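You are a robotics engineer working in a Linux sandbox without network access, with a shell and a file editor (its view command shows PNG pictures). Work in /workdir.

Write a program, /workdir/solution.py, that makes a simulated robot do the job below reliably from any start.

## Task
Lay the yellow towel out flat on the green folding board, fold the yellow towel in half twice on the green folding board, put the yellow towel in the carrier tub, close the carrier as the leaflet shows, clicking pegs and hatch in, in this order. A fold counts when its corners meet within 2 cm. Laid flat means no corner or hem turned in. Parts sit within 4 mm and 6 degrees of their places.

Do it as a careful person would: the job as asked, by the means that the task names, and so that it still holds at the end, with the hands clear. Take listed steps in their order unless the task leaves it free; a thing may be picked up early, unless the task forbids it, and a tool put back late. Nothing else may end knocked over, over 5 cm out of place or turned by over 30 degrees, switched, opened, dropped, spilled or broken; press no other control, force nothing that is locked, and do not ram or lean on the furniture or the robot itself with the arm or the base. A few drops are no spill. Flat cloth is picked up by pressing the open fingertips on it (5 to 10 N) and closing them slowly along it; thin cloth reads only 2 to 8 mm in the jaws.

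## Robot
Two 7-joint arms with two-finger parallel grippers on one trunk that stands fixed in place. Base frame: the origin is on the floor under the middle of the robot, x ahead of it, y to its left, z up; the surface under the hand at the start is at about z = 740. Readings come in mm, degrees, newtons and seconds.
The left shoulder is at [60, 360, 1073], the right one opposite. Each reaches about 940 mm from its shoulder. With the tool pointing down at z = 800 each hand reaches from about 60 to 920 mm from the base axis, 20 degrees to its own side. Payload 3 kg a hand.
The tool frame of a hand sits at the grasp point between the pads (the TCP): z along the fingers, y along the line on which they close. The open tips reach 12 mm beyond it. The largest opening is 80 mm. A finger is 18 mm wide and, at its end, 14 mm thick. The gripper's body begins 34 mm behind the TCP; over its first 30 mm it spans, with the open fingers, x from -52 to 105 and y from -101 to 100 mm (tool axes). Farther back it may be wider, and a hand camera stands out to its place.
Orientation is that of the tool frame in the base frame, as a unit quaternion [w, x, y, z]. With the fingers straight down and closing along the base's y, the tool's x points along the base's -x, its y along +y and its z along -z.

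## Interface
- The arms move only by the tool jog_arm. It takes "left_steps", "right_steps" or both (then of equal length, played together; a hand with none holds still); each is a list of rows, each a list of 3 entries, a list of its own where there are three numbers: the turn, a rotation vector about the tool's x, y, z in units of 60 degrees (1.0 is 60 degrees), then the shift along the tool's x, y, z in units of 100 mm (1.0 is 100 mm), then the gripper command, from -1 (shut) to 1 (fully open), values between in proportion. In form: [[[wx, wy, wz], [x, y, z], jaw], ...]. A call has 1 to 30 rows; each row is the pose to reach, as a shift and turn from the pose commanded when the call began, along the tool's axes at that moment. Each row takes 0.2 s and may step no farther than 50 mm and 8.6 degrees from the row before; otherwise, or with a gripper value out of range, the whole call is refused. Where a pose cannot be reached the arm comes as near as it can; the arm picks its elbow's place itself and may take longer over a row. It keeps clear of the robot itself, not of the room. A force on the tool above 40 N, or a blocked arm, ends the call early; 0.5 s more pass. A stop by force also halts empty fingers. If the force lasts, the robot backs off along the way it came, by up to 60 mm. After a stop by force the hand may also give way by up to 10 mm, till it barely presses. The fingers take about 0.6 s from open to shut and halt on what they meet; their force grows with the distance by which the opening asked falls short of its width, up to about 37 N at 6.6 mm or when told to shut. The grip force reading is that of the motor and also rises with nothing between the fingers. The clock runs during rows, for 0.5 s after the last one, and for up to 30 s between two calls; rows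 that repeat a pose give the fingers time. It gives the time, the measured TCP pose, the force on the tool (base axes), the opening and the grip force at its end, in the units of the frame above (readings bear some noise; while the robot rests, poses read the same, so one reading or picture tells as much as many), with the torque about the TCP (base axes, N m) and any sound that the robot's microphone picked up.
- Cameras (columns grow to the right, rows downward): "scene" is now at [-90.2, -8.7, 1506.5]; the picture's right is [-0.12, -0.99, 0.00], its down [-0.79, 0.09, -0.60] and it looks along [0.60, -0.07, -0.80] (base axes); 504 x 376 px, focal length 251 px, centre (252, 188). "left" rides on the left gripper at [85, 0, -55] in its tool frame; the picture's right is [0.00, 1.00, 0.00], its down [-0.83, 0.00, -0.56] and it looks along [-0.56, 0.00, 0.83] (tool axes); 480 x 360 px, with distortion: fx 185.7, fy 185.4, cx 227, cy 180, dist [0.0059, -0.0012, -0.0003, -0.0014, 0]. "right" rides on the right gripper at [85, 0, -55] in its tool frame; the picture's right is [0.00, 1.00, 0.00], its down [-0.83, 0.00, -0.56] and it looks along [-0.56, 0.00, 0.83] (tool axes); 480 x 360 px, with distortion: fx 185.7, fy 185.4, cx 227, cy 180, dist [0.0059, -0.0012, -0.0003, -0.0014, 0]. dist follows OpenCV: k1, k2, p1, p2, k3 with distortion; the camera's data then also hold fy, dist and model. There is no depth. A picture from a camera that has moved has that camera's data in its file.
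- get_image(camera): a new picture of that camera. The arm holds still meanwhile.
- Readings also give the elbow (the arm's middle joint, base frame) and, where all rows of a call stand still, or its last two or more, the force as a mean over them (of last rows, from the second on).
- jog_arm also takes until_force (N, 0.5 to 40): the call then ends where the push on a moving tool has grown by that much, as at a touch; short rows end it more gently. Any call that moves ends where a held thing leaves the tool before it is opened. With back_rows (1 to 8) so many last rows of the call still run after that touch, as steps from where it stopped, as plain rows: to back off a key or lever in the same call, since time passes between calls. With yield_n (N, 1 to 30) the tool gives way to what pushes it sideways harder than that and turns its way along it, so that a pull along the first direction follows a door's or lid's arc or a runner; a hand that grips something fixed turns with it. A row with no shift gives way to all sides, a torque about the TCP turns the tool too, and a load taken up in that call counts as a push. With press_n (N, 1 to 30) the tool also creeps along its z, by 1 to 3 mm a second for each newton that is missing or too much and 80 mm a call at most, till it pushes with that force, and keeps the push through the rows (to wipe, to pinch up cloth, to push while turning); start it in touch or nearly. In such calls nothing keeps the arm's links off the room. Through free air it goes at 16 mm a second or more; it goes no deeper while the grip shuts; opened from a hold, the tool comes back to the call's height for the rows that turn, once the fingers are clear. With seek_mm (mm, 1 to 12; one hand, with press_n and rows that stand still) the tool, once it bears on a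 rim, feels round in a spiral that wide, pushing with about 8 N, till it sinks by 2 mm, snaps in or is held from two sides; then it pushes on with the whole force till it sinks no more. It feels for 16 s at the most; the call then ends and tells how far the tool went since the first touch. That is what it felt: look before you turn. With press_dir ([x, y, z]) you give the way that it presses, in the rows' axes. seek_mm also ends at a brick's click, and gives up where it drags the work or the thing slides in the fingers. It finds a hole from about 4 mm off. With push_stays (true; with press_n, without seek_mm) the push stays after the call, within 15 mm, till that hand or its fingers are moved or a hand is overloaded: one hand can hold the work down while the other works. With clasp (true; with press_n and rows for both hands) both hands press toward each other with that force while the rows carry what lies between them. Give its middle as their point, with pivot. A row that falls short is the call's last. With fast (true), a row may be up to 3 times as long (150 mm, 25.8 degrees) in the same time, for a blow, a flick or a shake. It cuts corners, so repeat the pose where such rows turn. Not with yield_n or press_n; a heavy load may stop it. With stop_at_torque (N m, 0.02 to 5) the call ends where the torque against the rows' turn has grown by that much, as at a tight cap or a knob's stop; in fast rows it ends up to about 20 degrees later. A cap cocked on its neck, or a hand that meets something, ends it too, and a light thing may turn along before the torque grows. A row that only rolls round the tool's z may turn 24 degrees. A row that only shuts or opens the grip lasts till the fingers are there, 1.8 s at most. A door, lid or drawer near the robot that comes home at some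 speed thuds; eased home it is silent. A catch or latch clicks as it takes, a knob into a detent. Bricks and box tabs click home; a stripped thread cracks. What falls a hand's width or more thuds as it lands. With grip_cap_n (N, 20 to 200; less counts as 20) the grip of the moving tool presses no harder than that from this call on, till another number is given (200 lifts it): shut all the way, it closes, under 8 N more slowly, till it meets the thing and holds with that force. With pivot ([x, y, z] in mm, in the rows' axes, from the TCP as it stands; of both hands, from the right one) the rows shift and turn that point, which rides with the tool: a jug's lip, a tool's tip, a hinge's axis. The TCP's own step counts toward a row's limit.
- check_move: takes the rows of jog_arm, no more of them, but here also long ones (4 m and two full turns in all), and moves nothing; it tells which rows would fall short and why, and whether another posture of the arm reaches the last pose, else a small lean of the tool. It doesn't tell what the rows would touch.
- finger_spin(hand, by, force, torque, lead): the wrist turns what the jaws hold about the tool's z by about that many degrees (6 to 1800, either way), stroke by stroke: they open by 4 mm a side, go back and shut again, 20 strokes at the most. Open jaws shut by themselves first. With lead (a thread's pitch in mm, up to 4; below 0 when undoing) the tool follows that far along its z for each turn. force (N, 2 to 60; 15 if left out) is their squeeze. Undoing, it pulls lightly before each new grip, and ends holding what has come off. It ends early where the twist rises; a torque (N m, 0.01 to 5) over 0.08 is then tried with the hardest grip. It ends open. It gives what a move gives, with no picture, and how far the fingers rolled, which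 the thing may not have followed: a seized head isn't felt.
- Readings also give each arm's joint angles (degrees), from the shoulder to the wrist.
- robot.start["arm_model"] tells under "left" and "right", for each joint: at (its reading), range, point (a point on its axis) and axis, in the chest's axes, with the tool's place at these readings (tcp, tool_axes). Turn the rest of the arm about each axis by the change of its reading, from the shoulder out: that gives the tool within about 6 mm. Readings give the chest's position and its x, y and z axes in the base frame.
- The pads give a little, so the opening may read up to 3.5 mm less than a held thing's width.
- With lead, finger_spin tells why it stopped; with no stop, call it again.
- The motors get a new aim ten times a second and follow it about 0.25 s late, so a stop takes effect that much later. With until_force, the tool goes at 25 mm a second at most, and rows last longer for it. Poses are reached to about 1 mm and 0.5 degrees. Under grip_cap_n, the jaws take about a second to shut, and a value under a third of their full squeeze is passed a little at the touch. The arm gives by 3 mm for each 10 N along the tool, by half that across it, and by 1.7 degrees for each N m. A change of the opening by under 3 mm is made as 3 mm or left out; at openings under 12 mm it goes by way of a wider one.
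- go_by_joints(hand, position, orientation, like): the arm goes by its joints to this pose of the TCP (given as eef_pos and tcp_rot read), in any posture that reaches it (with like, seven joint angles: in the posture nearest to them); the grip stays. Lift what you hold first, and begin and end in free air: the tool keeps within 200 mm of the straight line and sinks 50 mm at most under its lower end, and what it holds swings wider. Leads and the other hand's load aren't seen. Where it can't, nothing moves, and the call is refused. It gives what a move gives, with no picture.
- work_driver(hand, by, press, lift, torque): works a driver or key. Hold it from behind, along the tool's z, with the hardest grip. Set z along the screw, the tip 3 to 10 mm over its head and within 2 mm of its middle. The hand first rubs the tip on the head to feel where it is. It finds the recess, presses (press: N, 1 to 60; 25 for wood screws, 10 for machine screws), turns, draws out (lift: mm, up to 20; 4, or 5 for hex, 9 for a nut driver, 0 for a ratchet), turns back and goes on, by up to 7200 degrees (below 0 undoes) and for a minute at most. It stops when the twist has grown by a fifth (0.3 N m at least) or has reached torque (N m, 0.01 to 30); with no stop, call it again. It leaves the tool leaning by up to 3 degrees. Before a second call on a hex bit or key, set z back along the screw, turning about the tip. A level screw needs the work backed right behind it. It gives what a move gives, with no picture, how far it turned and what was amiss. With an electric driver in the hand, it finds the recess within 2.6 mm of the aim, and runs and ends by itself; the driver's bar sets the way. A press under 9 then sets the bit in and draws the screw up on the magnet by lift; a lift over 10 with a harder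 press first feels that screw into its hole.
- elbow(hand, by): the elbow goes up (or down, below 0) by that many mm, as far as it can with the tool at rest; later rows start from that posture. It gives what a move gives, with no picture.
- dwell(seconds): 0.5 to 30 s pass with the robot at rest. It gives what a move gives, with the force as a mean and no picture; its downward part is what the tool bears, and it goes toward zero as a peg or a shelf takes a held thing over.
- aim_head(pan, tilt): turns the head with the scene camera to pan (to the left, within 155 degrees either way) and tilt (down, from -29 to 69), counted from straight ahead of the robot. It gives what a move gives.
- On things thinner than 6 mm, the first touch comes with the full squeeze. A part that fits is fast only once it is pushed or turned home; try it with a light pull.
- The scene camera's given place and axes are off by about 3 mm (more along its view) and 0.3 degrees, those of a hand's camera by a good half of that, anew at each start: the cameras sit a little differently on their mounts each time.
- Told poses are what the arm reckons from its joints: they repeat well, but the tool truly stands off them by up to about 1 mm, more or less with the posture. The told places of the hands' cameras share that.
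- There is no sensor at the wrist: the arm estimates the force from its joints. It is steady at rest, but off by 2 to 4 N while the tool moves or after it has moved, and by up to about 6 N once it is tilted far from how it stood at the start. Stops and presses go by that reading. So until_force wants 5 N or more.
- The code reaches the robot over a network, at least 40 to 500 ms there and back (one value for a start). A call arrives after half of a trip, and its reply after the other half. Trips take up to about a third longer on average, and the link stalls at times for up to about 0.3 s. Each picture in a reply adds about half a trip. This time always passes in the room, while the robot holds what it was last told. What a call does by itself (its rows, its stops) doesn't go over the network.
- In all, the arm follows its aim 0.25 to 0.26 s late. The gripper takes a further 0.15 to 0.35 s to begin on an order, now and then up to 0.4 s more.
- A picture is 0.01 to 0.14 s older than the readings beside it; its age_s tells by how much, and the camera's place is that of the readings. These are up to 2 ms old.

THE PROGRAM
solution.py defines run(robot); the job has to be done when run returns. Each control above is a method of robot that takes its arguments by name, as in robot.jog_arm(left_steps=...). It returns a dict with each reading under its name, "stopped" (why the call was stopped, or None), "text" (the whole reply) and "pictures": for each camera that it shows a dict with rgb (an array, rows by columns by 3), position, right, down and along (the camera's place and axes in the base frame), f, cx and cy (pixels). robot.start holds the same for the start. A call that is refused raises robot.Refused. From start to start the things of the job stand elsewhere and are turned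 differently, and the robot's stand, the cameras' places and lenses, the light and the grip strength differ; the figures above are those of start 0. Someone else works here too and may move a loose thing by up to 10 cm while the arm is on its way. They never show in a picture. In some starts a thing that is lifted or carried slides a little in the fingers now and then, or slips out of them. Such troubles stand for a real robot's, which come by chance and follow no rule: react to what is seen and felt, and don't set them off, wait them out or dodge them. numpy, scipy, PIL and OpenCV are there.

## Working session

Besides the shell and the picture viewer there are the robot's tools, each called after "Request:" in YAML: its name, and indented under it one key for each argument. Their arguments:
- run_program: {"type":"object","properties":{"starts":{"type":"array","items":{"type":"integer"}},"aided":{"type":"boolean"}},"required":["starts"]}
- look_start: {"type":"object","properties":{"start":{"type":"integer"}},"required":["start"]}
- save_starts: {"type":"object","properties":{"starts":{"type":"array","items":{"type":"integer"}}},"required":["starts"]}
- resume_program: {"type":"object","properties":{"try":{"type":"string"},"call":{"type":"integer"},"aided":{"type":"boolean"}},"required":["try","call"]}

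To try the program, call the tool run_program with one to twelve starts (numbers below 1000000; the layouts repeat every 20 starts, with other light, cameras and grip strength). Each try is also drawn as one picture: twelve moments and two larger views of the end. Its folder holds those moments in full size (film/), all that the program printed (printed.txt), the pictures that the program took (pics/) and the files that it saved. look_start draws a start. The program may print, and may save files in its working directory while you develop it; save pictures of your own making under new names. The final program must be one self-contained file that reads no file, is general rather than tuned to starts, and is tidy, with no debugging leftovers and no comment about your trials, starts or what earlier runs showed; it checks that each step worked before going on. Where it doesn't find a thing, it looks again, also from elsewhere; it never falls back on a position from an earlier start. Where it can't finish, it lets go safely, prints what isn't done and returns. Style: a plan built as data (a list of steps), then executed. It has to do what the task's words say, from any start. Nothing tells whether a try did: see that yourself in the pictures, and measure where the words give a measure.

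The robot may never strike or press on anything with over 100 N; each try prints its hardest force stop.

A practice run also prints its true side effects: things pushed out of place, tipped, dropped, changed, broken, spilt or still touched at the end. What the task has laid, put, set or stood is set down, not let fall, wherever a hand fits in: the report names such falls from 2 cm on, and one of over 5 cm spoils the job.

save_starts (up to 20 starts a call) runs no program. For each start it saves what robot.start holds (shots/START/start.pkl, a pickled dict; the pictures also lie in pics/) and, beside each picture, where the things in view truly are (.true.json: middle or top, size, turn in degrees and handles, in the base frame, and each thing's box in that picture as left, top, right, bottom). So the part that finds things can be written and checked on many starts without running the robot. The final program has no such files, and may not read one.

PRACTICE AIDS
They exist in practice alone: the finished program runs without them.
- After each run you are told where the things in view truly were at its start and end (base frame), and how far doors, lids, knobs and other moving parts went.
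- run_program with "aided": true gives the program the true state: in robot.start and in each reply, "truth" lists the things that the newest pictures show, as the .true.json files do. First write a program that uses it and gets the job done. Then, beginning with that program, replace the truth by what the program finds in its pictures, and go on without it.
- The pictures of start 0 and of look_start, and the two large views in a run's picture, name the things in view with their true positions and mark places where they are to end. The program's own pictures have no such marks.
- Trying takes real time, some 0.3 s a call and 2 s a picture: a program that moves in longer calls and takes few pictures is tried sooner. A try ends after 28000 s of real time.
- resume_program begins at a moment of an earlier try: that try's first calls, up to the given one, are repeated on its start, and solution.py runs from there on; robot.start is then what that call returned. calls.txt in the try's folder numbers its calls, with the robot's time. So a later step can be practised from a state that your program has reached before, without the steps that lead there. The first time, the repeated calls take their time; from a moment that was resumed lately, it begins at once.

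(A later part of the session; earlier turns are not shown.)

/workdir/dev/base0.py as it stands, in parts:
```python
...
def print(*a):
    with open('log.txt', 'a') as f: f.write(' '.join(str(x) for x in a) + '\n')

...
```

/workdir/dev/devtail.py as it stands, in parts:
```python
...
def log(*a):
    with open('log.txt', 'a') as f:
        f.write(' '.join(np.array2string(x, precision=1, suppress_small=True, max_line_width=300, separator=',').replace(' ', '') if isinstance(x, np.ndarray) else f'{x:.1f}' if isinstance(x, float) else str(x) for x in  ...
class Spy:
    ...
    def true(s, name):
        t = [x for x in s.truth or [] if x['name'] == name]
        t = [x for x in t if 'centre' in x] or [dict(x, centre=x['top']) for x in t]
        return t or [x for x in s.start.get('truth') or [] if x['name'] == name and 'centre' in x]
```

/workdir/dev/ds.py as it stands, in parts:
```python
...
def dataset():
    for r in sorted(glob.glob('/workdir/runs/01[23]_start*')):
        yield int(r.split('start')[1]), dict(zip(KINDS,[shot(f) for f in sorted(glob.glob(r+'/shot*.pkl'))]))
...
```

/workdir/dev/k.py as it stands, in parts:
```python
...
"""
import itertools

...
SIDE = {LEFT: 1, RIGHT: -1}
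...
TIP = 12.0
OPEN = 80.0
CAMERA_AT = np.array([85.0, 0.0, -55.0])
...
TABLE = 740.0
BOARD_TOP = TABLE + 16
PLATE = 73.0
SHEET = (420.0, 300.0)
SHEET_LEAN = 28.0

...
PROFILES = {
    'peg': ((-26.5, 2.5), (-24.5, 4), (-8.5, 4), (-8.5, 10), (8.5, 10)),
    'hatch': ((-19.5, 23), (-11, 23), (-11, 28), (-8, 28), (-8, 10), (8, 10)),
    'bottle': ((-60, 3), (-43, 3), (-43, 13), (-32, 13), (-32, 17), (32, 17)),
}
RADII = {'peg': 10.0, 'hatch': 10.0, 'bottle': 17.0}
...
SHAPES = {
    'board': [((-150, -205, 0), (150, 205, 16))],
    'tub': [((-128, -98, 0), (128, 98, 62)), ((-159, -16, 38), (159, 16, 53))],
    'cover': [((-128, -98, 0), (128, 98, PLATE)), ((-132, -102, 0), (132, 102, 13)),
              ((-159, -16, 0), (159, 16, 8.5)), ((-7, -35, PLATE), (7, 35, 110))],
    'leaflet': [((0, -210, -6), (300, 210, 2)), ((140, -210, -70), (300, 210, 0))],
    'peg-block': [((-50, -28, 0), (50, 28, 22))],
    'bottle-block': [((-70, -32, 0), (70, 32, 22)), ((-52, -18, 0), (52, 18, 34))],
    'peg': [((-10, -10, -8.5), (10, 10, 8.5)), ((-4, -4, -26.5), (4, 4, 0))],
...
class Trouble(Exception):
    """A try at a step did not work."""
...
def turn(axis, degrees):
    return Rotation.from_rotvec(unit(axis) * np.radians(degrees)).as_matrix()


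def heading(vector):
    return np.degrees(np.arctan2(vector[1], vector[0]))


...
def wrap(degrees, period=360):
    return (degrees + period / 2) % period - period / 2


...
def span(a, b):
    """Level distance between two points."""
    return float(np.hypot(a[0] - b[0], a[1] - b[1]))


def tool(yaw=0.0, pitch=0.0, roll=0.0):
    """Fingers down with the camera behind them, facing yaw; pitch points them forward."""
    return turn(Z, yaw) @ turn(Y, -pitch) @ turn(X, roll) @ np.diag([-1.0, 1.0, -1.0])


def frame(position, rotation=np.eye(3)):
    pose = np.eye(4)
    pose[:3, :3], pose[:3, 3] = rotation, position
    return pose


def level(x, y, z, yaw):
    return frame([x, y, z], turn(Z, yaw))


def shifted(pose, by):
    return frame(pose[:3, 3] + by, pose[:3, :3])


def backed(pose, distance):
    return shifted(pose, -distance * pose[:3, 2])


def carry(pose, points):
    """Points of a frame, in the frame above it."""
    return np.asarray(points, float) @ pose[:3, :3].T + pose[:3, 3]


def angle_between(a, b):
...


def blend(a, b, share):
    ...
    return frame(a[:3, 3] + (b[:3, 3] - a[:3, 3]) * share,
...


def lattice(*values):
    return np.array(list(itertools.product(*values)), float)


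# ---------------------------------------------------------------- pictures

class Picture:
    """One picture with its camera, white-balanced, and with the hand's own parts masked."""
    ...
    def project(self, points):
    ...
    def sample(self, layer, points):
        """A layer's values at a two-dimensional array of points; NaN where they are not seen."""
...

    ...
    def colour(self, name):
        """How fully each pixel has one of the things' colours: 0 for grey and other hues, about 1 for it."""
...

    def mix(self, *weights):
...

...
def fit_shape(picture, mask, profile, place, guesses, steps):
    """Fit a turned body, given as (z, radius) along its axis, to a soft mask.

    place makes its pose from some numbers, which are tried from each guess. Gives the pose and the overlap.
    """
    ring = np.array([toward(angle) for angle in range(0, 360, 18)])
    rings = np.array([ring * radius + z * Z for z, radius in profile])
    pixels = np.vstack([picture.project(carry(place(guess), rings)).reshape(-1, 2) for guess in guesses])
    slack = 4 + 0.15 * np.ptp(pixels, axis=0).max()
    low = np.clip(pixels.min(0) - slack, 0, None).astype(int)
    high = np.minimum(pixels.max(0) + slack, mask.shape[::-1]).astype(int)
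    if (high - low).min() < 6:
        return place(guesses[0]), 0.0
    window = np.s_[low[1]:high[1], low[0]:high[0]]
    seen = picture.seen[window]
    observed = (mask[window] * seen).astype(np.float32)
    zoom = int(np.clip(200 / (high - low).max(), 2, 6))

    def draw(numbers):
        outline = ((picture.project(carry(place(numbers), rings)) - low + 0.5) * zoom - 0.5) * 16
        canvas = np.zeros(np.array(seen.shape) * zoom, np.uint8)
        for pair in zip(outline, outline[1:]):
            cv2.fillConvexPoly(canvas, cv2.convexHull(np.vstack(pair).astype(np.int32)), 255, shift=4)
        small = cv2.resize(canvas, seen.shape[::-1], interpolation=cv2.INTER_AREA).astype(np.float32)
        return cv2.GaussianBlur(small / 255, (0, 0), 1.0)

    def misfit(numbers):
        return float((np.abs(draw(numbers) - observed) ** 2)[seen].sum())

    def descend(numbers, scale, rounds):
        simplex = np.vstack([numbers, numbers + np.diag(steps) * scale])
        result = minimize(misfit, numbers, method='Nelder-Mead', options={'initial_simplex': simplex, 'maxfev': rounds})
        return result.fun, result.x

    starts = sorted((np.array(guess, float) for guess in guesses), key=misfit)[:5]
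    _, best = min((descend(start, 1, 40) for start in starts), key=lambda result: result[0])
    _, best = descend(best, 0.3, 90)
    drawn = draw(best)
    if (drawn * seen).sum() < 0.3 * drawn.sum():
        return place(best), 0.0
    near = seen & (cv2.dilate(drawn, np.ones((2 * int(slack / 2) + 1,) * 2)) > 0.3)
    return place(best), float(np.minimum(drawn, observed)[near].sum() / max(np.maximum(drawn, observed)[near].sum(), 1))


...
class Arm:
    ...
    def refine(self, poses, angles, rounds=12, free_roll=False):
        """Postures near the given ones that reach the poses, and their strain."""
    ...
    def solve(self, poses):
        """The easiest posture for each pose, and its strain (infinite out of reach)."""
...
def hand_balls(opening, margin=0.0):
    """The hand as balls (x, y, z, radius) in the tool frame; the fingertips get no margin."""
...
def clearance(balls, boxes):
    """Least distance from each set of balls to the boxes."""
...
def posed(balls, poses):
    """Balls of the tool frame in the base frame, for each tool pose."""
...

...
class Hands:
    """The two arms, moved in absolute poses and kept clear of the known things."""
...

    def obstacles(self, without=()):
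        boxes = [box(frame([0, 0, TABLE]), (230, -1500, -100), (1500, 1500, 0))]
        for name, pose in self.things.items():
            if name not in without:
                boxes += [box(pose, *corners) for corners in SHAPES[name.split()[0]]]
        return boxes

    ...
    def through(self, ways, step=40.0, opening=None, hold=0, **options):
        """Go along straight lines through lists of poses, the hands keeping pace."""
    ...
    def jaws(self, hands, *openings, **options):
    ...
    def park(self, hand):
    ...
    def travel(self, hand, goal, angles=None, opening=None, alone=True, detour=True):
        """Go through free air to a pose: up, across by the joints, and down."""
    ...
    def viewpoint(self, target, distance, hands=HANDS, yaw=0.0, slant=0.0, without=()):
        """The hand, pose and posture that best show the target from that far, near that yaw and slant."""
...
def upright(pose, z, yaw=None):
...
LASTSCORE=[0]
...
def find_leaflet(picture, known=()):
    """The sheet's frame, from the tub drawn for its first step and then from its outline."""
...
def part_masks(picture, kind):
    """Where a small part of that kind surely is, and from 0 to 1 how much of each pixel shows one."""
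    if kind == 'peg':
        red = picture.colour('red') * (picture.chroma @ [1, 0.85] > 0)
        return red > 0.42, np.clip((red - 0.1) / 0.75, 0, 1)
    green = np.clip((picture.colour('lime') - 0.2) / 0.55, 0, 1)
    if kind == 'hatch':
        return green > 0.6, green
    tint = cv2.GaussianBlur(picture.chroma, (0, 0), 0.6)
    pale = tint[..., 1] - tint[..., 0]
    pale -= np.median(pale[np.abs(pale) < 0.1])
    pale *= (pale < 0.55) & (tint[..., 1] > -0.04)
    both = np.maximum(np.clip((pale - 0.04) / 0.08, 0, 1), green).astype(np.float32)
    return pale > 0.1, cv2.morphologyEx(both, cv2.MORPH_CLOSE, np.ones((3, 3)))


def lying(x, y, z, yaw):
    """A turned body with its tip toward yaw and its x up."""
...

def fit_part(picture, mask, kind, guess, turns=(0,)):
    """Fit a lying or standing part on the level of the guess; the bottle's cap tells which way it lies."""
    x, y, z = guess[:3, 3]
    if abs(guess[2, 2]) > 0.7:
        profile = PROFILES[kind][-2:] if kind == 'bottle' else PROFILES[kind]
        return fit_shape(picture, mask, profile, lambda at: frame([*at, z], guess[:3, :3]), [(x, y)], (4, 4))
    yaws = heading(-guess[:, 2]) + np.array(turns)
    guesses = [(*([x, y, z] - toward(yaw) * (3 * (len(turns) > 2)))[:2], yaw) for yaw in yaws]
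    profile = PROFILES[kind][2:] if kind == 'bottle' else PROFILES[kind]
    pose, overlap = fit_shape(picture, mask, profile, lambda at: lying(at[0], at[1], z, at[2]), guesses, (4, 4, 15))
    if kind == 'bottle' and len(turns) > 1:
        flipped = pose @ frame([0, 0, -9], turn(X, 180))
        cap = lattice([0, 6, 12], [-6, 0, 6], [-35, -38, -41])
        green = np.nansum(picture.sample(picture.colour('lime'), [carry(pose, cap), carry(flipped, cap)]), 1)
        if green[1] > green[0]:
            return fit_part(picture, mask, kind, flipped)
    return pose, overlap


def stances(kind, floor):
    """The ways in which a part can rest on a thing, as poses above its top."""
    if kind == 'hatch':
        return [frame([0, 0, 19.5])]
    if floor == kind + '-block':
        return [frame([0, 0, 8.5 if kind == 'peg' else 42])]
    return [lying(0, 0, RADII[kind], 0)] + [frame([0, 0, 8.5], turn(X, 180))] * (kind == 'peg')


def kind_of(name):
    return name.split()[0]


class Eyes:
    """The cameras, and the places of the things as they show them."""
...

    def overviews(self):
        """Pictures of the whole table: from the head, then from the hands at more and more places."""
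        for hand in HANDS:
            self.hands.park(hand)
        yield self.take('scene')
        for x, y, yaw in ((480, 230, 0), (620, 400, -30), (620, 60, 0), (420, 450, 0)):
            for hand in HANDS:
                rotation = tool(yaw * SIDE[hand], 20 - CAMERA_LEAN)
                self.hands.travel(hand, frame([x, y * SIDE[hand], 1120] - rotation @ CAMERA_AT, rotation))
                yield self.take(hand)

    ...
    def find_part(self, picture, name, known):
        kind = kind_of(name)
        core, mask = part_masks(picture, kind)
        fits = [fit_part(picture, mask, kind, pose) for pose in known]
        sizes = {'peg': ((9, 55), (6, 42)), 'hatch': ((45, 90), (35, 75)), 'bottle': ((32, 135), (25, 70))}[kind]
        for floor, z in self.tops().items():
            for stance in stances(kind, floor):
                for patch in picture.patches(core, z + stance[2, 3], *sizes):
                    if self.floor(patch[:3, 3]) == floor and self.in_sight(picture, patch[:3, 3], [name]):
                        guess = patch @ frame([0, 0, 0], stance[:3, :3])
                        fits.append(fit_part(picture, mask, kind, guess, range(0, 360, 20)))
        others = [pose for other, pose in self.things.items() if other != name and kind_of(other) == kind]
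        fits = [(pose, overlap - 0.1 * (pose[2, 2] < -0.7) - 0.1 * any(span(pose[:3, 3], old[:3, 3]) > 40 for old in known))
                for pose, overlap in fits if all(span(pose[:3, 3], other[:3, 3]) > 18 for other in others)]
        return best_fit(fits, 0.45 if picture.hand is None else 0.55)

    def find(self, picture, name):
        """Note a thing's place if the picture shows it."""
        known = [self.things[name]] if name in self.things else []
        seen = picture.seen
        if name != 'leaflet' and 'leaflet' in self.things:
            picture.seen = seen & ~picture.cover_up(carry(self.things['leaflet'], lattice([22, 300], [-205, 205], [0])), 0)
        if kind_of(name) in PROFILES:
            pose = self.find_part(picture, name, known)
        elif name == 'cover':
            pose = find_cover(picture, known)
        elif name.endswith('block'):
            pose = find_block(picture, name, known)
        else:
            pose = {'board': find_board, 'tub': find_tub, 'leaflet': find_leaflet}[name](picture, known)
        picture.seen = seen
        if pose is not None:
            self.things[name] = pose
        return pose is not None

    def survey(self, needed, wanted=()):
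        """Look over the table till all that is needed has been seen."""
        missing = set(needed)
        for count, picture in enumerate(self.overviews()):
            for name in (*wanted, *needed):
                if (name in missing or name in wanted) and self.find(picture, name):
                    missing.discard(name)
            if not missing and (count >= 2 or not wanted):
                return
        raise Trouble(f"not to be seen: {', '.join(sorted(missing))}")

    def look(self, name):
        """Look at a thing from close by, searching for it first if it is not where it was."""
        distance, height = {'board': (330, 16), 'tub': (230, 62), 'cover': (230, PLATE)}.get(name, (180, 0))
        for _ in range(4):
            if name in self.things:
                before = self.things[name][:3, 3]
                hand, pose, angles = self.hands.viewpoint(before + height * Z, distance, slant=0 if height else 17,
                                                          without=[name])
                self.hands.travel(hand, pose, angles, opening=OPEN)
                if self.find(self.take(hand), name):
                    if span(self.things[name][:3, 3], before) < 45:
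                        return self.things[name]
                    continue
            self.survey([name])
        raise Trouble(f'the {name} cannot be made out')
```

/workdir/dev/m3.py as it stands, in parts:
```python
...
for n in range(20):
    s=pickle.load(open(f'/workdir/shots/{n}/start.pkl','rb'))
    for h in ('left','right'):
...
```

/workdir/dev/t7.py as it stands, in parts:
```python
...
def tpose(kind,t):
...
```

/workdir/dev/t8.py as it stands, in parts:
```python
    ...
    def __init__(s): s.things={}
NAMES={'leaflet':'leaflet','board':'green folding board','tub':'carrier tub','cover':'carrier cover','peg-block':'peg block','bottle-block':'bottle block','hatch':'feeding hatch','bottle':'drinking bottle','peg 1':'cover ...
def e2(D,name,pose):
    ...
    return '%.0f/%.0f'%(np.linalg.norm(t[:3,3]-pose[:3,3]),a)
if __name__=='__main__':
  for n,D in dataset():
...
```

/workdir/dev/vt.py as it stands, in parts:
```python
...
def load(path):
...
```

```bash
cd /workdir/dev; python3 - <<'E'
s=open('p5_find.py').read()
a=s.index('def fit_part'); b=s.index('def stances')
s=s[:a]+'''def fit_part(picture, mask, kind, guess, turns=(0,)):
    """Fit a lying or standing part on the level of the guess; a lying bottle must show its green cap."""
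    x, y, z = guess[:3, 3]
    if abs(guess[2, 2]) > 0.7:
        profile = PROFILES[kind][-2:] if kind == 'bottle' else PROFILES[kind]
        return fit_shape(picture, mask, profile, lambda at: frame([*at, z], guess[:3, :3]), [(x, y)], (4, 4))
    guesses = [(x, y, heading(-guess[:, 2]) + by) for by in turns]
    profile = PROFILES[kind][2:] if kind == 'bottle' else PROFILES[kind]
    pose, overlap = fit_shape(picture, mask, profile, lambda at: lying(at[0], at[1], z, at[2]), guesses, (4, 4, 15))
    if kind == 'bottle':
        cap = picture.sample(picture.colour('lime'), carry(pose, [lattice([0, 6, 12], [-6, 0, 6], [-35, -38, -41])]))
        overlap -= 0.2 * np.clip(1 - np.nansum(cap) / cap.size / 0.4, 0, 1)
    return pose, overlap


'''+s[b:]
s=s.replace("return red > 0.42, np","return (red > 0.42) & (picture.mix(1, -1, 0) > 32), np")
s=s.replace('''                        guess = patch @ frame([0, 0, 0], stance[:3, :3])
                        fits.append(fit_part(picture, mask, kind, guess, range(0, 360, 20)))''','''                        for end in (0, 180)[:1 + (abs(stance[2, 2]) < 0.7)]:
                            guess = patch @ frame([0, 0, 0], turn(Z, end) @ stance[:3, :3])
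                            fits.append(fit_part(picture, mask, kind, guess, range(-75, 90, 25)))''')
s=s.replace('''        for x, y, yaw in ((480, 230, 0), (620, 400, -30), (620, 60, 0), (420, 450, 0)):
            for hand in HANDS:''','''        for x, y, yaw in ((480, 230, 0), (620, 400, -30), (620, 60, 0), (420, 450, 0)):
            for hand in self.hands.free():''')
s=s.replace('''    def overviews(self):
        """Pictures of the whole table: from the head, then from the hands at more and more places."""
        for hand in HANDS:
            self.hands.park(hand)
        yield self.take('scene')''','''    def overviews(self, head):
        """Pictures of the whole table: from the head, then from the hands at more and more places."""
        if head:
            for hand in HANDS:
                self.hands.park(hand)
            yield self.take('scene')''')
s=s.replace("self.hands.travel(hand, frame([x, y * SIDE[hand], 1120] - rotation @ CAMERA_AT, rotation))","self.hands.travel(hand, frame([x, y * SIDE[hand], 1120] - rotation @ CAMERA_AT, rotation), opening=OPEN)")
s=s.replace("def survey(self, needed, wanted=()):","def survey(self, needed, wanted=(), head=True):").replace("enumerate(self.overviews())","enumerate(self.overviews(head))")
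s=s.replace("def look(self, name):","def look(self, name, hands=None):").replace("for _ in range(4):\n            if name in self.things:","for attempt in range(4):\n            if name in self.things:").replace("self.survey([name])","self.survey([name], head=attempt == 0)")
s=s.replace('''self.hands.viewpoint(before + height * Z, distance, slant=0 if height else 17,
                                                          without=[name])''','''self.hands.viewpoint(before + height * Z, distance, hands or self.hands.free(),
                                                          slant=0 if height else 17, without=[name])''')
s=s.replace('''        if pose is not None:
            self.things[name] = pose
        return pose is not None''','''        if pose is not None and name in ('board', 'tub', 'cover'):
            rests = [TABLE] if name != 'cover' else [TABLE, BOARD_TOP, TABLE + SEAT]
            rest = min(rests, key=lambda z: abs(z - pose[2, 3]))
            pose = upright(pose, rest) if abs(rest - pose[2, 3]) < 4 or name != 'cover' else pose
        if pose is not None:
            self.things[name] = pose
        return pose is not None''')
s=s.replace('''def kind_of(name):
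    return name.split()[0]


''','')
open('p5_find.py','w').write(s)
s=open('p1_geometry.py').read()
s=s.replace('''def lattice(*values):
    return np.array(list(itertools.product(*values)), float)
''','''def lattice(*values):
    return np.array(list(itertools.product(*values)), float)


def kind_of(name):
    return name.split()[0]
''')
open('p1_geometry.py','w').write(s)
s=open('p2_camera.py').read()
s=s.replace("key=misfit)[:5]","key=misfit)[:3]")
a=s.index("    if (drawn * seen).sum() < 0.3"); 
s=s[:a]+'''    shown = (drawn * seen).sum() / max(drawn.sum(), 1)
    near = seen & (cv2.dilate(drawn, np.ones((2 * int(slack / 2) + 1,) * 2)) > 0.3)
    overlap = np.minimum(drawn, observed)[near].sum() / max(np.maximum(drawn, observed)[near].sum(), 1)
    return place(best), float(overlap * shown ** 0.4)


'''
s=s.replace('''    pixels = np.vstack([picture.project(carry(place(guess), rings)).reshape(-1, 2) for guess in guesses])
    slack = 4 + 0.15 * np.ptp(pixels, axis=0).max()
    low = np.clip(pixels.min(0) - slack, 0, None).astype(int)
    high = np.minimum(pixels.max(0) + slack, mask.shape[::-1]).astype(int)
    if (high - low).min() < 6:
        return place(guesses[0]), 0.0
    window = np.s_[low[1]:high[1], low[0]:high[0]]
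    seen = picture.seen[window]
    observed = (mask[window] * seen).astype(np.float32)
''','''    pixels = np.vstack([picture.project(carry(place(guess), rings)).reshape(-1, 2) for guess in guesses])
    slack = 4 + 0.15 * np.ptp(pixels, axis=0).max()
    low, high = (pixels.min(0) - slack).astype(int), (pixels.max(0) + slack).astype(int)
    if (high - low).max() > 400:
        return place(guesses[0]), 0.0
    seen, observed = (cv2.warpAffine(layer.astype(np.float32), np.hstack([np.eye(2), -low[:, None]]), (high - low).tolist())
                      for layer in (picture.seen, mask * picture.seen))
    seen = seen > 0
    if not observed.any():
        return place(guesses[0]), 0.0
''')
open('p2_camera.py','w').write(s)
s=open('p0_head.py').read()
s=s.replace("PLATE = 73.0\n","PLATE = 73.0\nSEAT = 53.0\n")
open('p0_head.py','w').write(s)
s=open('p4_robot.py').read()
s=s.replace("SHAPES[name.split()[0]]","SHAPES[kind_of(name)]").replace('''    def obstacles(self''','''    def free(self):
        return [hand for hand in HANDS if not len(self.load[hand])]

    def obstacles(self''')
open('p4_robot.py','w').write(s)
E
cat > p7_parts.py <<'E'


# ---------------------------------------------------------------- handling the rigid parts

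Grip = collections.namedtuple('Grip', 'pose width fits')
Reach = collections.namedtuple('Reach', 'cost pose angles')
Move = collections.namedtuple('Move', 'cost hand grip take put goal')
NOWHERE = Reach(np.inf, None, None)

# Each part's place: the thing it goes into, its pose there, and how deep it sinks in.
HOMES = {
    'cover': ('tub', frame([0, 0, SEAT]), 9.0),
    'peg near': ('cover', frame([-146, 0, 17]), 18.0),
    'peg far': ('cover', frame([146, 0, 17]), 18.0),
    'hatch': ('cover', frame([-80, 0, PLATE + 11]), 8.5),
    'bottle': ('cover', frame([85, 0, PLATE + 32]), 11.0),
}


def grips(kind):
    """The ways to hold a part: the tool in the part's frame, the width held, and whether it can be put home so."""
    if kind == 'cover':
        return [Grip(frame([0, 0, 102], tool(yaw, lean)), 14, True) for yaw in (-90, 90) for lean in (0, -15, 15, -30, 30)]
    leans = {'peg': (12, 20, 60, 75, 90, 105, 120, 135), 'hatch': (0, 15, 30), 'bottle': (0, 20, 40, 55, 65, 75, 90, 105, 120)}
    ways = []
    for lean in {sign * lean for lean in leans[kind] for sign in (-1, 1)}:
        cosine, sine = abs(np.cos(np.radians(lean))), abs(np.sin(np.radians(lean)))
        end_on = abs(lean) <= 30
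        along = 15 if kind == 'bottle' else (TIP * cosine + 9 * sine - 6.5) * end_on
        rise = max(TIP * sine + 9 * cosine + 1.5 - RADII[kind], 0) * (kind != 'hatch')
        ways.append(Grip(frame([-np.sign(lean) * rise, 0, along], tool(0, lean)), 2 * RADII[kind], kind != 'peg' or end_on))
    return ways


def outline_balls(kind):
    """A thing as points all over its boxes."""
    return np.vstack([lattice(*(np.linspace(a, b, int((b - a) / 40) + 2) for a, b in zip(low, high)), [0])
                      for low, high in SHAPES[kind]])


def hover(pose):
    """Where the hand waits and looks before it takes something."""
    return shifted(backed(pose, 42), 28 * Z)


class Parts:
    """Taking, re-gripping and fitting the cover, the pegs, the hatch and the bottle."""

    def __init__(self, hands, eyes):
        self.hands, self.eyes, self.things = hands, eyes, hands.things
        self.held = None

    def home(self, name):
        base, pose, _ = HOMES[name]
        return self.things[base] @ pose

    def rests(self, name):
        """Free places where a part can be set down to be gripped anew."""
        kind, board, cover = kind_of(name), self.things['board'], self.things['cover']
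        if kind == 'cover':
            places = [board @ level(0, y, 16, yaw) for y in (40, -20) for yaw in range(0, 360, 45)]
        elif kind == 'hatch':
            places = [board @ frame([x, y, 16 + 19.5]) for x, y in ((0, 40), (0, -60))]
        else:
            places = [board @ lying(0, 20, 16 + RADII[kind], yaw) for yaw in range(0, 360, 30)]
        if kind == 'peg':
            places += [cover @ lying(x, side * 79, PLATE + 10, -90 * side) for x in (-37.5, 37.5, 100) for side in (-1, 1)]
        room = clearance(posed(outline_balls(kind), places), self.hands.obstacles([name, 'board', 'cover'])[1:])
        return [place for place, free in zip(places, room) if free > 15]

    def reaches(self, name, places, hands):
        """The best way to each grip at each place, by hand, place and grip."""
        kind = kind_of(name)
        spins = [level(0, 0, 0, spin) for spin in ([0] if kind == 'cover' else range(0, 360, 15))]
        keys, poses = [], []
        for (where, place), (how, grip), spin in itertools.product(enumerate(places), enumerate(grips(kind)), spins):
            pose = place @ spin @ grip.pose
            if abs(pose[2, 1]) < 0.08 and pose[2, 2] < 0.02:
                keys.append((where, how))
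                poses.append(pose)
        opening = grips(kind)[0].width + 22
        clear = np.flatnonzero(clearance(posed(hand_balls(opening, 2), poses), self.hands.obstacles([name])) > 0)
        poses, best = np.array(poses)[clear], collections.defaultdict(lambda: NOWHERE)
        for hand in hands if len(clear) else ():
            angles, strain = self.hands.arms[hand].solve(poses)
            above, high_strain = self.hands.arms[hand].refine(np.array([hover(pose) for pose in poses]), angles)
            room = np.minimum(*(self.hands.room(hand, posture, opening, [name], np.empty((0, 4)), 16)
                                for posture in (angles, above)))
            costs = np.maximum(strain, high_strain) + np.where(room < -14, np.inf, np.clip(-room, 0, None) / 10)
            for index, cost, pose, posture in zip(clear, costs + 0.3 * (1 + poses[:, 2, 2]), poses, angles):
                if cost < best[(hand, *keys[index])].cost:
                    best[(hand, *keys[index])] = Reach(cost, pose, posture)
        return best

    def plan(self, name):
        """The next move of a part: straight home if one grip serves both ends, else to a rest on the way."""
        places = [self.things[name], self.home(name), *self.rests(name)]
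        best = self.reaches(name, places, HANDS)

        def move(start, end):
            moves = [Move(best[hand, start, how].cost + best[hand, end, how].cost, hand, grip, best[hand, start, how],
                          best[hand, end, how], None if end == 1 else places[end])
                     for hand in HANDS for how, grip in enumerate(grips(kind_of(name))) if grip.fits or end != 1]
            return min(moves, key=lambda option: option.cost)

        direct = move(0, 1)
        ways = [(direct.cost, direct)]
        ways += [(move(0, rest).cost + move(rest, 1).cost + 1.5, move(0, rest)) for rest in range(2, len(places))]
        cost, first = min(ways, key=lambda way: way[0])
        log('PLAN', name, 'direct', direct.cost, 'best', cost, first.hand, 'relay' if first.goal is not None else 'home', first.goal[:3, 3] if first.goal is not None else '', *([] if not np.isfinite(cost) else ['take z', first.take.pose[:3, 2] * 10, first.take.cost, 'put z', first.put.pose[:3, 2] * 10, first.put.cost]))
        if not np.isfinite(cost):
            raise Trouble(f'there is no way to take the {name} to its place')
        return first

    def check_hold(self):
        name, hand, grip = self.held
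        if not grip.width - 5 < self.hands.opening(hand) < grip.width + 3:
            raise Trouble(f'the {name} is not in the jaws as it should be')

    def take(self, name, move):
        hands, hand, before = self.hands, move.hand, self.things[name]
        above = hover(move.take.pose)
        hands.travel(hand, above, hands.arms[hand].refine(above[None], move.take.angles[None])[0][0], OPEN)
        if not self.eyes.find(self.eyes.take(hand), name):
            raise Trouble(f'the {name} is no longer where it was')
        goal = self.things[name] @ np.linalg.inv(before) @ move.take.pose
        log('CORR', name, goal[:3, 3] - move.take.pose[:3, 3], angle_between(goal, move.take.pose), LASTSCORE[0] * 100)
        if span(goal[:3, 3], move.take.pose[:3, 3]) > 14 or angle_between(goal, move.take.pose) > 14:
            raise Trouble(f'the {name} has moved')
        hands.move(hand, hover(goal), hold=2, opening=move.grip.width + 22)
        hands.move(hand, blend(hover(goal), goal, 0.6), step=15)
        hands.move(hand, goal, step=5, until_force=10)
        hands.jaws([hand], 0)
        self.held = name, hand, move.grip
        self.check_hold()
        balls = outline_balls(kind_of(name))
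        hands.load[hand] = posed(balls, [np.linalg.inv(move.grip.pose)])[0]
        del self.things[name]
        hands.move(hand, shifted(goal, 12 * Z), shifted(goal, 45 * Z), step=8)
        self.check_hold()

    def carry_to(self, reach, height):
        """Bring what is held to that height above a tool pose."""
        hand, above = self.held[1], shifted(reach.pose, height * Z)
        self.hands.travel(hand, above, self.hands.arms[hand].refine(above[None], reach.angles[None])[0][0])
        self.check_hold()

    def let_go(self):
        name, hand, grip = self.held
        hands, pose = self.hands, self.hands.pose(hand)
        hands.jaws([hand], grip.width + 4, grip.width + 10, grip.width + 18)
        self.held, hands.load[hand] = None, np.empty((0, 4))
        hands.move(hand, blend(pose, hover(pose), 0.4), hover(pose), step=12)

    def set_down(self, reach, place):
        name, hand, _ = self.held
        self.carry_to(reach, 40)
        self.hands.move(hand, shifted(reach.pose, 12 * Z), step=15)
        self.hands.through({hand: [shifted(reach.pose, -0.5 * Z)]}, step=2.5, until_force=7)
        self.things[name] = place
        self.let_go()

    def lack(self, hand, goal):
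        """How far the hand still is above a pose."""
        return self.hands.pose(hand)[2, 3] - goal[2, 3]

    def push(self, hand, force, rows=8, **options):
        down = (-Z @ self.hands.pose(hand)[:3, :3]).tolist()
        self.hands.jaws([hand], *[0] * rows, press_n=force, press_dir=down, **options)

    def sink(self, reach):
        """Lower what is held into its place, feeling for the way if it lands on the rim."""
        name, hand, _ = self.held
        depth = HOMES[name][2]
        lead = 17 * (name == 'bottle')
        self.carry_to(reach, depth + lead + 22)
        self.eyes.take(hand)
        self.hands.move(hand, shifted(reach.pose, (depth + lead + 8) * Z), step=10)
        self.hands.through({hand: [shifted(reach.pose, -1 * Z)]}, step=2, until_force=7)
        log('LACK', self.lack(hand, reach.pose))
        if self.lack(hand, reach.pose) > depth - 3.5:
            self.push(hand, 12, 2, seek_mm=7)
            log('LACK seek', self.lack(hand, reach.pose))
        if self.lack(hand, reach.pose) > depth - 3.5:
            raise Trouble(f'the {name} does not go in')
        if name.startswith(('peg', 'hatch')):
            self.push(hand, 30, 12)
            log('LACK push', self.lack(hand, reach.pose))
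        self.eyes.take(hand)
        self.things[name] = self.home(name)
        self.let_go()

    def fit(self, name):
        for _ in range(4):
            self.eyes.look(name)
            move = self.plan(name)
            if move.goal is None and name == 'cover':
                self.eyes.look('tub', [move.hand])
                move = self.plan(name)
            self.take(name, move)
            if move.goal is None:
                return self.sink(move.put)
            self.set_down(move.put, move.goal)
        raise Trouble(f'the {name} never came to lie so that it could be fitted')
E
sed -i 's/^import itertools/import collections\nimport itertools/' p0_head.py
cat > build.sh <<'E'
cd /workdir/dev; cat p0_head.py p1_geometry.py p2_camera.py p3_arm.py p4_robot.py p5_find.py $(ls p[6-9]*.py 2>/dev/null) > k.py
[ -n "$1" ] && cat k.py devtail.py $1 > ../solution.py
printf '\ndef log(*a): print(*[np.round(x,1) if isinstance(x,(float,np.ndarray)) else x for x in a])\n' >> k.py
E
sh build.sh; python3 t8.py | cut -d'|' -f2,6- ; cat > t10.py <<'E'
import pickle,json,time,sys
from k import *; from t7 import tpose
class R: pass
def world(n):
    r=R(); r.start=pickle.load(open(f'/workdir/shots/{n}/start.pkl','rb')); H=Hands(r); E=Eyes(r,H); T={}
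    for c in ('scene','left','right'):
        t=json.load(open(f'/workdir/shots/{n}/pics/000_{c}.true.json')); t=t['things'] if isinstance(t,dict) else t
        for x in t:
            if 'centre' in x and all(span(x['centre'],y['centre'])>5 for y in T.get(x['name'],[])): T.setdefault(x['name'],[]).append(x)
    for k,nm in (('tub','carrier tub'),('cover','carrier cover'),('board','green folding board'),('peg-block','peg block'),('bottle-block','bottle block')):
        if nm in T: t=T[nm][0]; H.things[k]=level(*t['centre'][:2],TABLE,wrap(t['yaw']+90*('block' not in k),360 if k=='cover' else 180))
    p=Picture(r.start['pictures']['scene'])
    if 'leaflet' in T: t=T['leaflet'][0]; H.things['leaflet']=level(*t['centre'][:2],TABLE,t['yaw']+90)@frame([-90,0,0],turn(Y,28-90))
    else:
        from ds import dataset
        for m,D in dataset():
            if m%20==n: H.things['leaflet']=find_leaflet(Picture(D['scene']['pic']))
    for k in ('peg-block','bottle-block'):
        if k not in H.things: E.find(p,k)
    H.things['hatch']=tpose('hatch',T['feeding hatch'][0]); H.things['bottle']=tpose('bottle',T['drinking bottle'][0])
    H.things['peg near'],H.things['peg far']=[tpose('peg',t) for t in T['cover peg']]
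    return H,E,Parts(H,E)
if __name__=='__main__':
  import k; k.log=lambda *a:None
  for n in range(20):
    H,E,P=world(n); t=time.time(); print(n,'L' if 'leaflet' in H.things else '-',end=' ')
    for name in HOMES:
        for leg in range(4):
            try: m=P.plan(name)
            except Trouble: print(name[:1]+name[4:5],'FAIL',end=' '); break
            print('%s%s%.1f/%.1f'%(m.hand[0].upper(),'>' if m.goal is not None else ':',m.take.cost,m.put.cost),end=' ')
            if m.goal is None: break
            H.things[name]=m.goal
        H.things[name]=P.home(name); print('|',end=' ')
    print('%.0fs'%(time.time()-t))
E
python3 t10.py
```

```text
 5/0(6) 11/7(6) - - | 1/0(94) 1/0(90) 1/1(85) 5/59(86) 
 6/0(7) 24/0(6) - - | 1/0(94) 2/0(82) 2/0(84) 2/1(84) 
 7/0(7) 42/173(6) 6/162(5) - | 1/0(92) 31/179(86) 1/0(90) 1/1(90) 
 7/0(7) 7/11(7) - - | 2/0(92) 1/1(89) 0/0(90) 1/0(87) 
 27/0(8) 9/3(5) 6/9(5) 4/32(5) | 2/0(95) 2/0(89) 1/1(87) 1/0(88) 
 8/0(7) 11/3(7) - - | 1/0(94) 3/1(89) 1/1(89) 2/0(83) 
 10/0(7) 9/4(7) 11/3(5) - | 1/0(95) 2/1(86) 1/1(85) 1/1(84) 
 12/0(6) 11/6(6) - - | 1/0(93) 2/0(91) 1/1(84) 2/0(87) 
 8/0(6) 28/0(6) 11/6(5) - | 3/0(93) 3/0(83) 2/1(87) 2/1(83) 
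 0/0(6) 14/9(5) - - | 2/0(93) 1/1(88) 1/1(85) 2/1(90) 
 7/0(7) 13/10(6) - - | 1/0(89) 2/2(84) 2/0(87) 1/1(88) 
 3/0(6) 4/13(6) - - | 1/0(93) 2/1(91) 1/0(81) 2/1(87) 
0 L R:0.0/0.2 | L>1.1/0.0 R:1.3/0.2 | pf FAIL | R:0.0/0.0 | R>0.1/0.1 L:0.1/0.1 | 5s
1 L R:0.0/0.0 | L>0.1/0.0 R:1.2/0.2 | R>0.8/0.0 L:1.5/0.1 | R:0.0/0.0 | R>0.1/0.1 L:0.1/0.1 | 6s
2 - L:0.0/0.0 | pn FAIL | pf FAIL | R>0.0/0.0 L:0.0/0.0 | L:0.7/1.1 | 6s
3 L R:0.0/0.0 | L>0.4/0.0 R:1.3/0.2 | L>1.4/0.0 L:1.1/0.1 | R:0.0/0.0 | R:0.0/0.0 | 7s
4 L R:0.1/0.0 | L>0.7/0.0 R:1.2/0.2 | L>0.0/0.0 L:1.1/0.1 | R:0.0/0.0 | bl FAIL | 5s
5 L R>0.0/0.0 L:0.0/0.0 | pn FAIL | L>1.4/0.0 L:1.1/0.1 | R>0.0/0.0 L:0.0/0.0 | bl FAIL | 5s
6 L R:0.0/0.0 | pn FAIL | R>0.0/0.0 L:1.1/0.1 | R:0.0/0.0 | bl FAIL | 5s
7 L R>0.0/0.0 L:0.0/0.0 | L>1.2/0.0 L:1.1/3.4 | L>0.6/0.0 L:1.1/0.1 | L:0.0/0.1 | L:0.4/1.1 | 6s
8 L L:0.0/0.0 | L>0.0/0.0 L:1.5/2.3 | L>0.0/0.0 L:1.1/0.1 | R:0.1/0.1 | L:0.0/0.0 | 7s
9 L R:0.0/0.0 | L>0.0/0.0 R:1.3/0.2 | L>0.2/0.0 L:1.1/0.1 | R:0.0/0.0 | L:0.7/0.4 | 5s
10 L R:0.0/0.0 | R>0.0/0.0 R:1.3/0.2 | L>0.3/0.0 L:1.1/0.1 | R:0.0/0.0 | R>0.0/0.0 L:0.1/0.1 | 6s
11 L L:0.0/0.0 | R>2.1/1.5 L>0.0/0.0 R:1.3/0.2 | pf FAIL | R:0.0/0.0 | R>0.0/0.0 L:0.1/0.1 | 7s
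12 L L:0.1/0.1 | pn FAIL | pf FAIL | R:0.0/0.0 | bl FAIL | 4s
13 L L:0.1/0.1 | pn FAIL | L>0.3/0.0 L:1.1/0.1 | R:0.0/0.0 | R:0.2/0.3 | 5s
14 L L:0.0/0.0 | L>0.5/0.0 L:1.1/3.4 | L>0.2/0.0 L:1.1/0.1 | R:0.0/0.3 | L:1.1/0.2 | 6s
15 L R:0.1/0.0 | pn FAIL | L>0.9/0.1 L:1.1/0.1 | R:0.0/0.0 | bl FAIL | 5s
16 L R:0.0/0.0 | R>0.9/0.0 R:1.3/0.2 | L>1.0/0.0 L:1.1/0.1 | R:0.0/0.0 | bl FAIL | 6s
17 L L:0.0/0.1 | R>0.0/0.0 R:1.3/0.2 | L>0.0/0.0 L:1.1/0.1 | R:0.0/0.0 | R:0.0/0.3 | 6s
18 L L:0.0/0.0 | L>1.4/0.0 R:1.2/0.2 | pf FAIL | R:0.0/0.0 | L:0.7/0.2 | 5s
19 L R:0.0/0.0 | L>0.8/0.0 R:1.2/0.2 | R>0.3/0.0 L:1.5/0.1 | R:0.0/0.0 | R:0.1/0.3 | 6s
```

```bash
cd /workdir/dev; cat > t11.py <<'E'
from t10 import *
import k; k.log=lambda *a:None
np.set_printoptions(precision=1,suppress=True,linewidth=200)
for n,name in ((0,'peg far'),(2,'peg near'),(2,'peg far'),(4,'bottle'),(5,'peg near'),(5,'bottle'),(6,'peg near'),(6,'bottle'),(11,'peg far'),(12,'peg near'),(12,'peg far'),(12,'bottle'),(13,'peg near'),(15,'peg near'),(15,'bottle'),(16,'bottle'),(18,'peg far')):
    H,E,P=world(n)
    for x in HOMES:
        if x==name: break
        H.things[x]=P.home(x)
    T=H.things[name]; kind=kind_of(name); b=P.reaches(name,[T,P.home(name)],HANDS)
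    take=min([v.cost for kk,v in b.items() if kk[1]==0],default=np.inf); put=min([v.cost for kk,v in b.items() if kk[1]==1 and grips(kind)[kk[2]].fits],default=np.inf)
    s=''
    for g in grips(kind):
        for spin in (0,180):
            p=T@level(0,0,0,spin)@g.pose
            if p[2,2]<-0.99:
                balls=posed(hand_balls(g.width+22,2),[p]); c={x:clearance(balls,H.obstacles([y for y in H.things if y!=x])[1:])[0] for x in H.things if x!=name}
                x=min(c,key=c.get); s+=' [%s %.0f L%.1f R%.1f]'%(x,c[x],*[H.arms[h].solve([p])[1][0] for h in HANDS])
    print(n,name,T[:2,3],round(heading(-T[:,2])),'take %.1f put %.1f'%(take,put),s)
E
python3 t11.py
```

```text
0 peg far [649.9 103. ] 96 take inf put 0.1  [leaflet -2 L0.1 R0.0] [leaflet -2 L0.0 R0.2]
2 peg near [837.5 365. ] -93 take inf put 1.7  [peg-block -5 L0.0 Rinf] [peg-block -5 L0.0 Rinf]
2 peg far [816.2 244.4] -111 take inf put 0.1  [peg-block -2 L0.0 Rinf] [peg-block -2 L0.0 Rinf]
4 bottle [ 777.7 -150.6] 147 take inf put 0.0  [leaflet -10 Linf R0.0] [leaflet -10 Linf R0.0]
5 peg near [814.1 431.5] -57 take inf put 1.7  [cover -12 L0.0 Rinf] [cover -12 L0.2 Rinf]
5 bottle [773.6  95.6] -76 take inf put 0.0  [board -7 L0.0 Rinf] [board -7 L0.3 Rinf]
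6 peg near [767.4 186.9] 43 take inf put 0.2  [cover -8 L0.0 Rinf] [cover -8 L0.0 Rinf]
6 bottle [752.9  25.9] -135 take inf put 0.0  [peg-block -7 L0.0 Rinf] [peg-block -7 L0.0 Rinf]
11 peg far [688.4  37.9] -80 take inf put 0.1  [leaflet -6 L0.0 R0.1] [leaflet -6 L0.2 R0.0]
12 peg near [832.2  72. ] 85 take inf put 1.6  [leaflet -11 Linf Rinf] [leaflet -11 Linf Rinf]
12 peg far [846.1 345.5] 71 take inf put 0.1  [cover -8 L0.2 Rinf] [cover -8 L0.2 Rinf]
12 bottle [761.7  71.7] 72 take inf put 0.0  [board -4 L0.0 Rinf] [board -4 L0.0 Rinf]
13 peg near [662.5  69.7] -74 take inf put 0.2  [leaflet -13 L0.0 R0.0] [leaflet -13 L0.3 R0.0]
15 peg near [638.4 237.6] -73 take inf put 0.2  [cover -43 L0.0 Rinf] [cover -43 L0.1 Rinf]
15 bottle [631.2 -87.1] -95 take inf put 0.0  [leaflet -8 L0.0 R0.1] [leaflet -8 L0.2 R0.0]
16 bottle [ 733. -178.] 86 take inf put 0.0  [leaflet -17 Linf R0.0] [leaflet -17 Linf R0.0]
18 peg far [739.5 292.3] -67 take inf put 0.1  [leaflet -15 L0.0 Rinf] [leaflet -15 L0.1 Rinf]
```

```bash
cd /workdir/dev; python3 - <<'E'
s=open('p7_parts.py').read()
s=s.replace("'pose width fits')","'pose width opening fits price')")
a=s.index('def grips(kind)'); b=s.index('def outline_balls')
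s=s[:a]+'''def grips(kind):
    """The ways to hold a part, as the tool in the part's frame; those for tight spots have a price."""
    if kind == 'cover':
        return [Grip(frame([0, 0, 102], tool(yaw, lean)), 14, 40, True, 0)
                for yaw in (-90, 90) for lean in (0, -15, 15, -30, 30)]
    leans = {'peg': (12, 20, 60, 75, 90, 105, 120, 135), 'hatch': (0, 15, 30),
             'bottle': (0, 20, 40, 55, 65, 75, 90, 105, 120)}[kind]
    width, ways = 2 * RADII[kind], []
    for lean in sorted({sign * lean for lean in leans for sign in (-1, 1)}):
        cosine, sine = abs(np.cos(np.radians(lean))), abs(np.sin(np.radians(lean)))
        end_on = abs(lean) <= 30
        along = 15 if kind == 'bottle' else (TIP * cosine + 9 * sine - 6.5) * end_on
        rise = max(TIP * sine + 9 * cosine + 1.5 - RADII[kind], 0) * (kind != 'hatch')
        shifts = (0, -15, -34) if kind == 'bottle' and abs(lean) > 50 else (0,)
        for shift, more in itertools.product(shifts, (0,) if end_on else (0, 3, 6.5)):
            if rise + more < 7:
                pose = frame([-np.sign(lean) * (rise + more), 0, along + shift], tool(0, lean))
                ways += [Grip(pose, width, width + slack, kind != 'peg' or end_on, more / 6 - shift / 100 + price)
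                         for slack, price in ((20, 0), (9, 0.5))]
    if kind == 'peg':
        ways += [Grip(frame([rise, 0, -9], turn(X, side) @ tool(0, -90)), 35, 35 + slack, False, 0.3 + price)
                 for side in (-90, 90) for rise in (3.5, 6) for slack, price in ((18, 0), (9, 0.5))]
    return ways


'''+s[b:]
a=s.index('    def reaches'); b=s.index('    def check_hold')
s=s[:a]+'''    def reaches(self, name, places, ways):
        """The best way to each grip at each place, by hand, place and grip."""
        hands, best = self.hands, collections.defaultdict(lambda: NOWHERE)
        groups = collections.defaultdict(list)
        for (where, place), (how, grip) in itertools.product(enumerate(places), enumerate(ways)):
            for spin in [0] if name == 'cover' else range(0, 360, 15) if abs(place[2, 2]) > 0.7 else range(0, 360, 9):
                pose = place @ level(0, 0, 0, spin) @ grip.pose
                if abs(pose[2, 1]) < 0.32 and pose[2, 2] < 0.02:
                    groups[grip.opening].append((where, how, pose))
        for opening, group in groups.items():
            free = clearance(posed(hand_balls(opening, 2), [pose for _, _, pose in group]), hands.obstacles([name]))
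            group = [entry for entry, room in zip(group, free) if room > 0.5]
            poses = np.array([pose for _, _, pose in group])
            for hand in HANDS if group else ():
                angles, strain = hands.arms[hand].solve(poses)
                above, high_strain = hands.arms[hand].refine(np.array([hover(pose) for pose in poses]), angles)
                room = np.minimum(*(hands.room(hand, posture, opening, [name], np.empty((0, 4)), 16)
                                    for posture in (angles, above)))
                costs = np.maximum(strain, high_strain) + np.where(room < -14.5, np.inf, np.clip(-room, 0, None) ** 2 / 100)
                costs += 0.3 * (1 + poses[:, 2, 2]) + 2 * np.abs(poses[:, 2, 1])
                for (where, how, pose), cost, posture in zip(group, costs, angles):
                    if cost < best[hand, where, how].cost:
                        best[hand, where, how] = Reach(cost, pose, posture)
        return best

    def plan(self, name):
        """The next move of a part: straight home if one grip serves both ends, else to a rest on the way."""
        ways = grips(kind_of(name))
        takes = self.reaches(name, [self.things[name]], ways)
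        costs = [min(takes[hand, 0, how].cost for hand in HANDS) + grip.price for how, grip in enumerate(ways)]
        ways = [grip for how, grip in enumerate(ways) if not grip.price or how in np.argsort(costs)[:8]]
        places = [self.things[name], self.home(name), *self.rests(name)]
        best = self.reaches(name, places, ways)

        def move(start, end):
            moves = [Move(best[hand, start, how].cost + best[hand, end, how].cost + grip.price, hand, grip,
                          best[hand, start, how], best[hand, end, how], None if end == 1 else places[end])
                     for hand in HANDS for how, grip in enumerate(ways) if grip.fits or end != 1]
            return min(moves, key=lambda option: option.cost)

        direct = move(0, 1)
        chains = [(direct.cost, direct)]
        chains += [(move(0, rest).cost + move(rest, 1).cost + 1.5, move(0, rest)) for rest in range(2, len(places))]
        cost, first = min(chains, key=lambda chain: chain[0])
        log('PLAN', name, 'direct', direct.cost, 'best', cost, first.hand, 'relay' if first.goal is not None else 'home', first.goal[:3, 3] if first.goal is not None else '', *([] if not np.isfinite(cost) else ['take z', first.take.pose[:3, 2] * 10, first.take.cost, 'put z', first.put.pose[:3, 2] * 10, first.put.cost, 'w', first.grip.width, first.grip.opening, first.grip.pose[:3, 3]]))
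        if not np.isfinite(cost):
            raise Trouble(f'there is no way to take the {name} to its place')
        return first

'''+s[b:]
s=s.replace("opening=move.grip.width + 22)","opening=move.grip.opening)").replace("hands.jaws([hand], grip.width + 4, grip.width + 10, grip.width + 18)","hands.jaws([hand], grip.width + 4, grip.opening)")
open('p7_parts.py','w').write(s)
s=open('t10.py').read()
s=s.replace("print('%s%s%.1f/%.1f'%(m.hand[0].upper(),'>' if m.goal is not None else ':',m.take.cost,m.put.cost),end=' ')","print('%s%s%.1f/%.1f%s'%(m.hand[0].upper(),'>' if m.goal is not None else ':',m.take.cost,m.put.cost,'e'*(m.grip.width==35)+'n'*(m.grip.opening-m.grip.width<10)+('r%d'%np.degrees(abs(m.take.pose[2,1])) if abs(m.take.pose[2,1])>.05 else '')),end=' ')")
open('t10.py','w').write(s)
E
sh build.sh; python3 t10.py
```

```text
0 L R:0.0/0.2 | L>0.3/0.8 R:1.2/0.1 | L>1.1/0.0e L:1.0/0.0 | R:0.0/0.0 | R>0.1/0.1 L:0.1/0.1 | 18s
1 L R:0.0/0.0 | L>0.0/0.0 R:1.1/0.1 | R>0.6/0.0 L:1.4/0.0 | R:0.0/0.0 | R>0.1/0.1 L:0.1/0.1 | 16s
2 - L:0.0/0.0 | L>0.2/0.0e L:0.9/1.5 | L>1.5/0.0en L:0.9/0.0 | R>0.0/0.0 L:0.0/0.0 | L:0.5/0.9 | 21s
3 L R:0.0/0.0 | L>0.2/0.0 R:1.1/0.1 | L>0.0/0.0e L:1.0/0.0 | R:0.0/0.0 | R:0.0/0.0 | 19s
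4 L R:0.1/0.0 | L>0.2/0.0e R:1.1/0.1 | L>0.0/0.0 L:1.0/0.0 | R:0.0/0.0 | R>0.1/0.1 L:0.1/0.1 | 18s
5 L R>0.0/0.0 L:0.0/0.0 | L>0.2/0.0e L:0.9/1.5 | L>1.7/0.0 L:0.9/0.0 | R>0.0/0.0 L:0.0/0.0 | L>0.2/0.0n L:0.0/0.2 | 19s
6 L R:0.0/0.0 | pn FAIL | R>0.0/0.0 L:1.0/0.0 | R:0.0/0.0 | L>0.2/0.0 L:0.1/0.1 | 17s
7 L R>0.0/0.0 L:0.0/0.0 | L>0.3/0.0e L:0.9/3.3 | L>0.3/0.0 L:0.9/0.0 | L:0.0/0.1 | L:0.2/0.9 | 14s
8 L L:0.0/0.0 | L>0.0/0.0 L:1.7/2.1 | L>0.0/0.0 L:0.9/0.0 | R:0.1/0.1 | L:0.0/0.0 | 16s
9 L R:0.0/0.0 | L>0.0/0.0 R:1.2/0.1 | L>0.0/0.0 L:1.0/0.0 | R:0.0/0.0 | L:0.0/0.5 | 13s
10 L R:0.0/0.0 | R>0.0/0.0 R:1.1/0.1 | L>0.1/0.0 L:1.0/0.0 | R:0.0/0.0 | R>0.0/0.0 L:0.1/0.1 | 16s
11 L L:0.0/0.0 | R>0.0/0.0e R:1.1/0.1 | L>0.0/0.0e L:1.0/0.0 | R:0.0/0.0 | R>0.0/0.0 L:0.1/0.1 | 21s
12 L L:0.1/0.1 | L>0.0/0.0e L:1.8/1.4 | L>0.7/0.0e L:0.9/0.0 | R:0.0/0.0 | L>0.2/0.0 L:0.0/0.2 | 18s
13 L L:0.1/0.1 | L>0.0/0.0e R:1.2/0.1 | L>0.1/0.0 L:1.0/0.0 | R:0.0/0.0 | R:0.2/0.3 | 12s
14 L L:0.0/0.0 | L>0.2/0.0 L:0.9/3.3 | L>0.0/0.0 L:0.9/0.0 | R:0.0/0.3 | L:1.1/0.2 | 11s
15 L R:0.1/0.0 | L>0.1/0.0e R:1.2/0.1 | L>0.7/0.1 L:1.0/0.0 | R:0.0/0.0 | R>1.1/0.0r8 L:0.1/0.1 | 16s
16 L R:0.0/0.0 | R>0.8/0.0 R:1.1/0.1 | R>0.5/0.0e L:1.0/0.0 | R:0.0/0.0 | bl FAIL | 15s
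17 L L:0.0/0.1 | R>0.0/0.0 R:1.2/0.1 | L>0.0/0.0 L:1.0/0.0 | R:0.0/0.0 | R:0.0/0.3 | 13s
18 L L:0.0/0.0 | L>0.3/0.0e R:1.1/0.0 | L>0.8/0.0e L:0.9/0.0 | R:0.0/0.0 | L:0.4/0.2 | 17s
19 L R:0.0/0.0 | L>0.2/0.0e R:1.1/0.1 | R>0.1/0.0 L:1.4/0.0 | R:0.0/0.0 | R:0.1/0.3 | 16s
```

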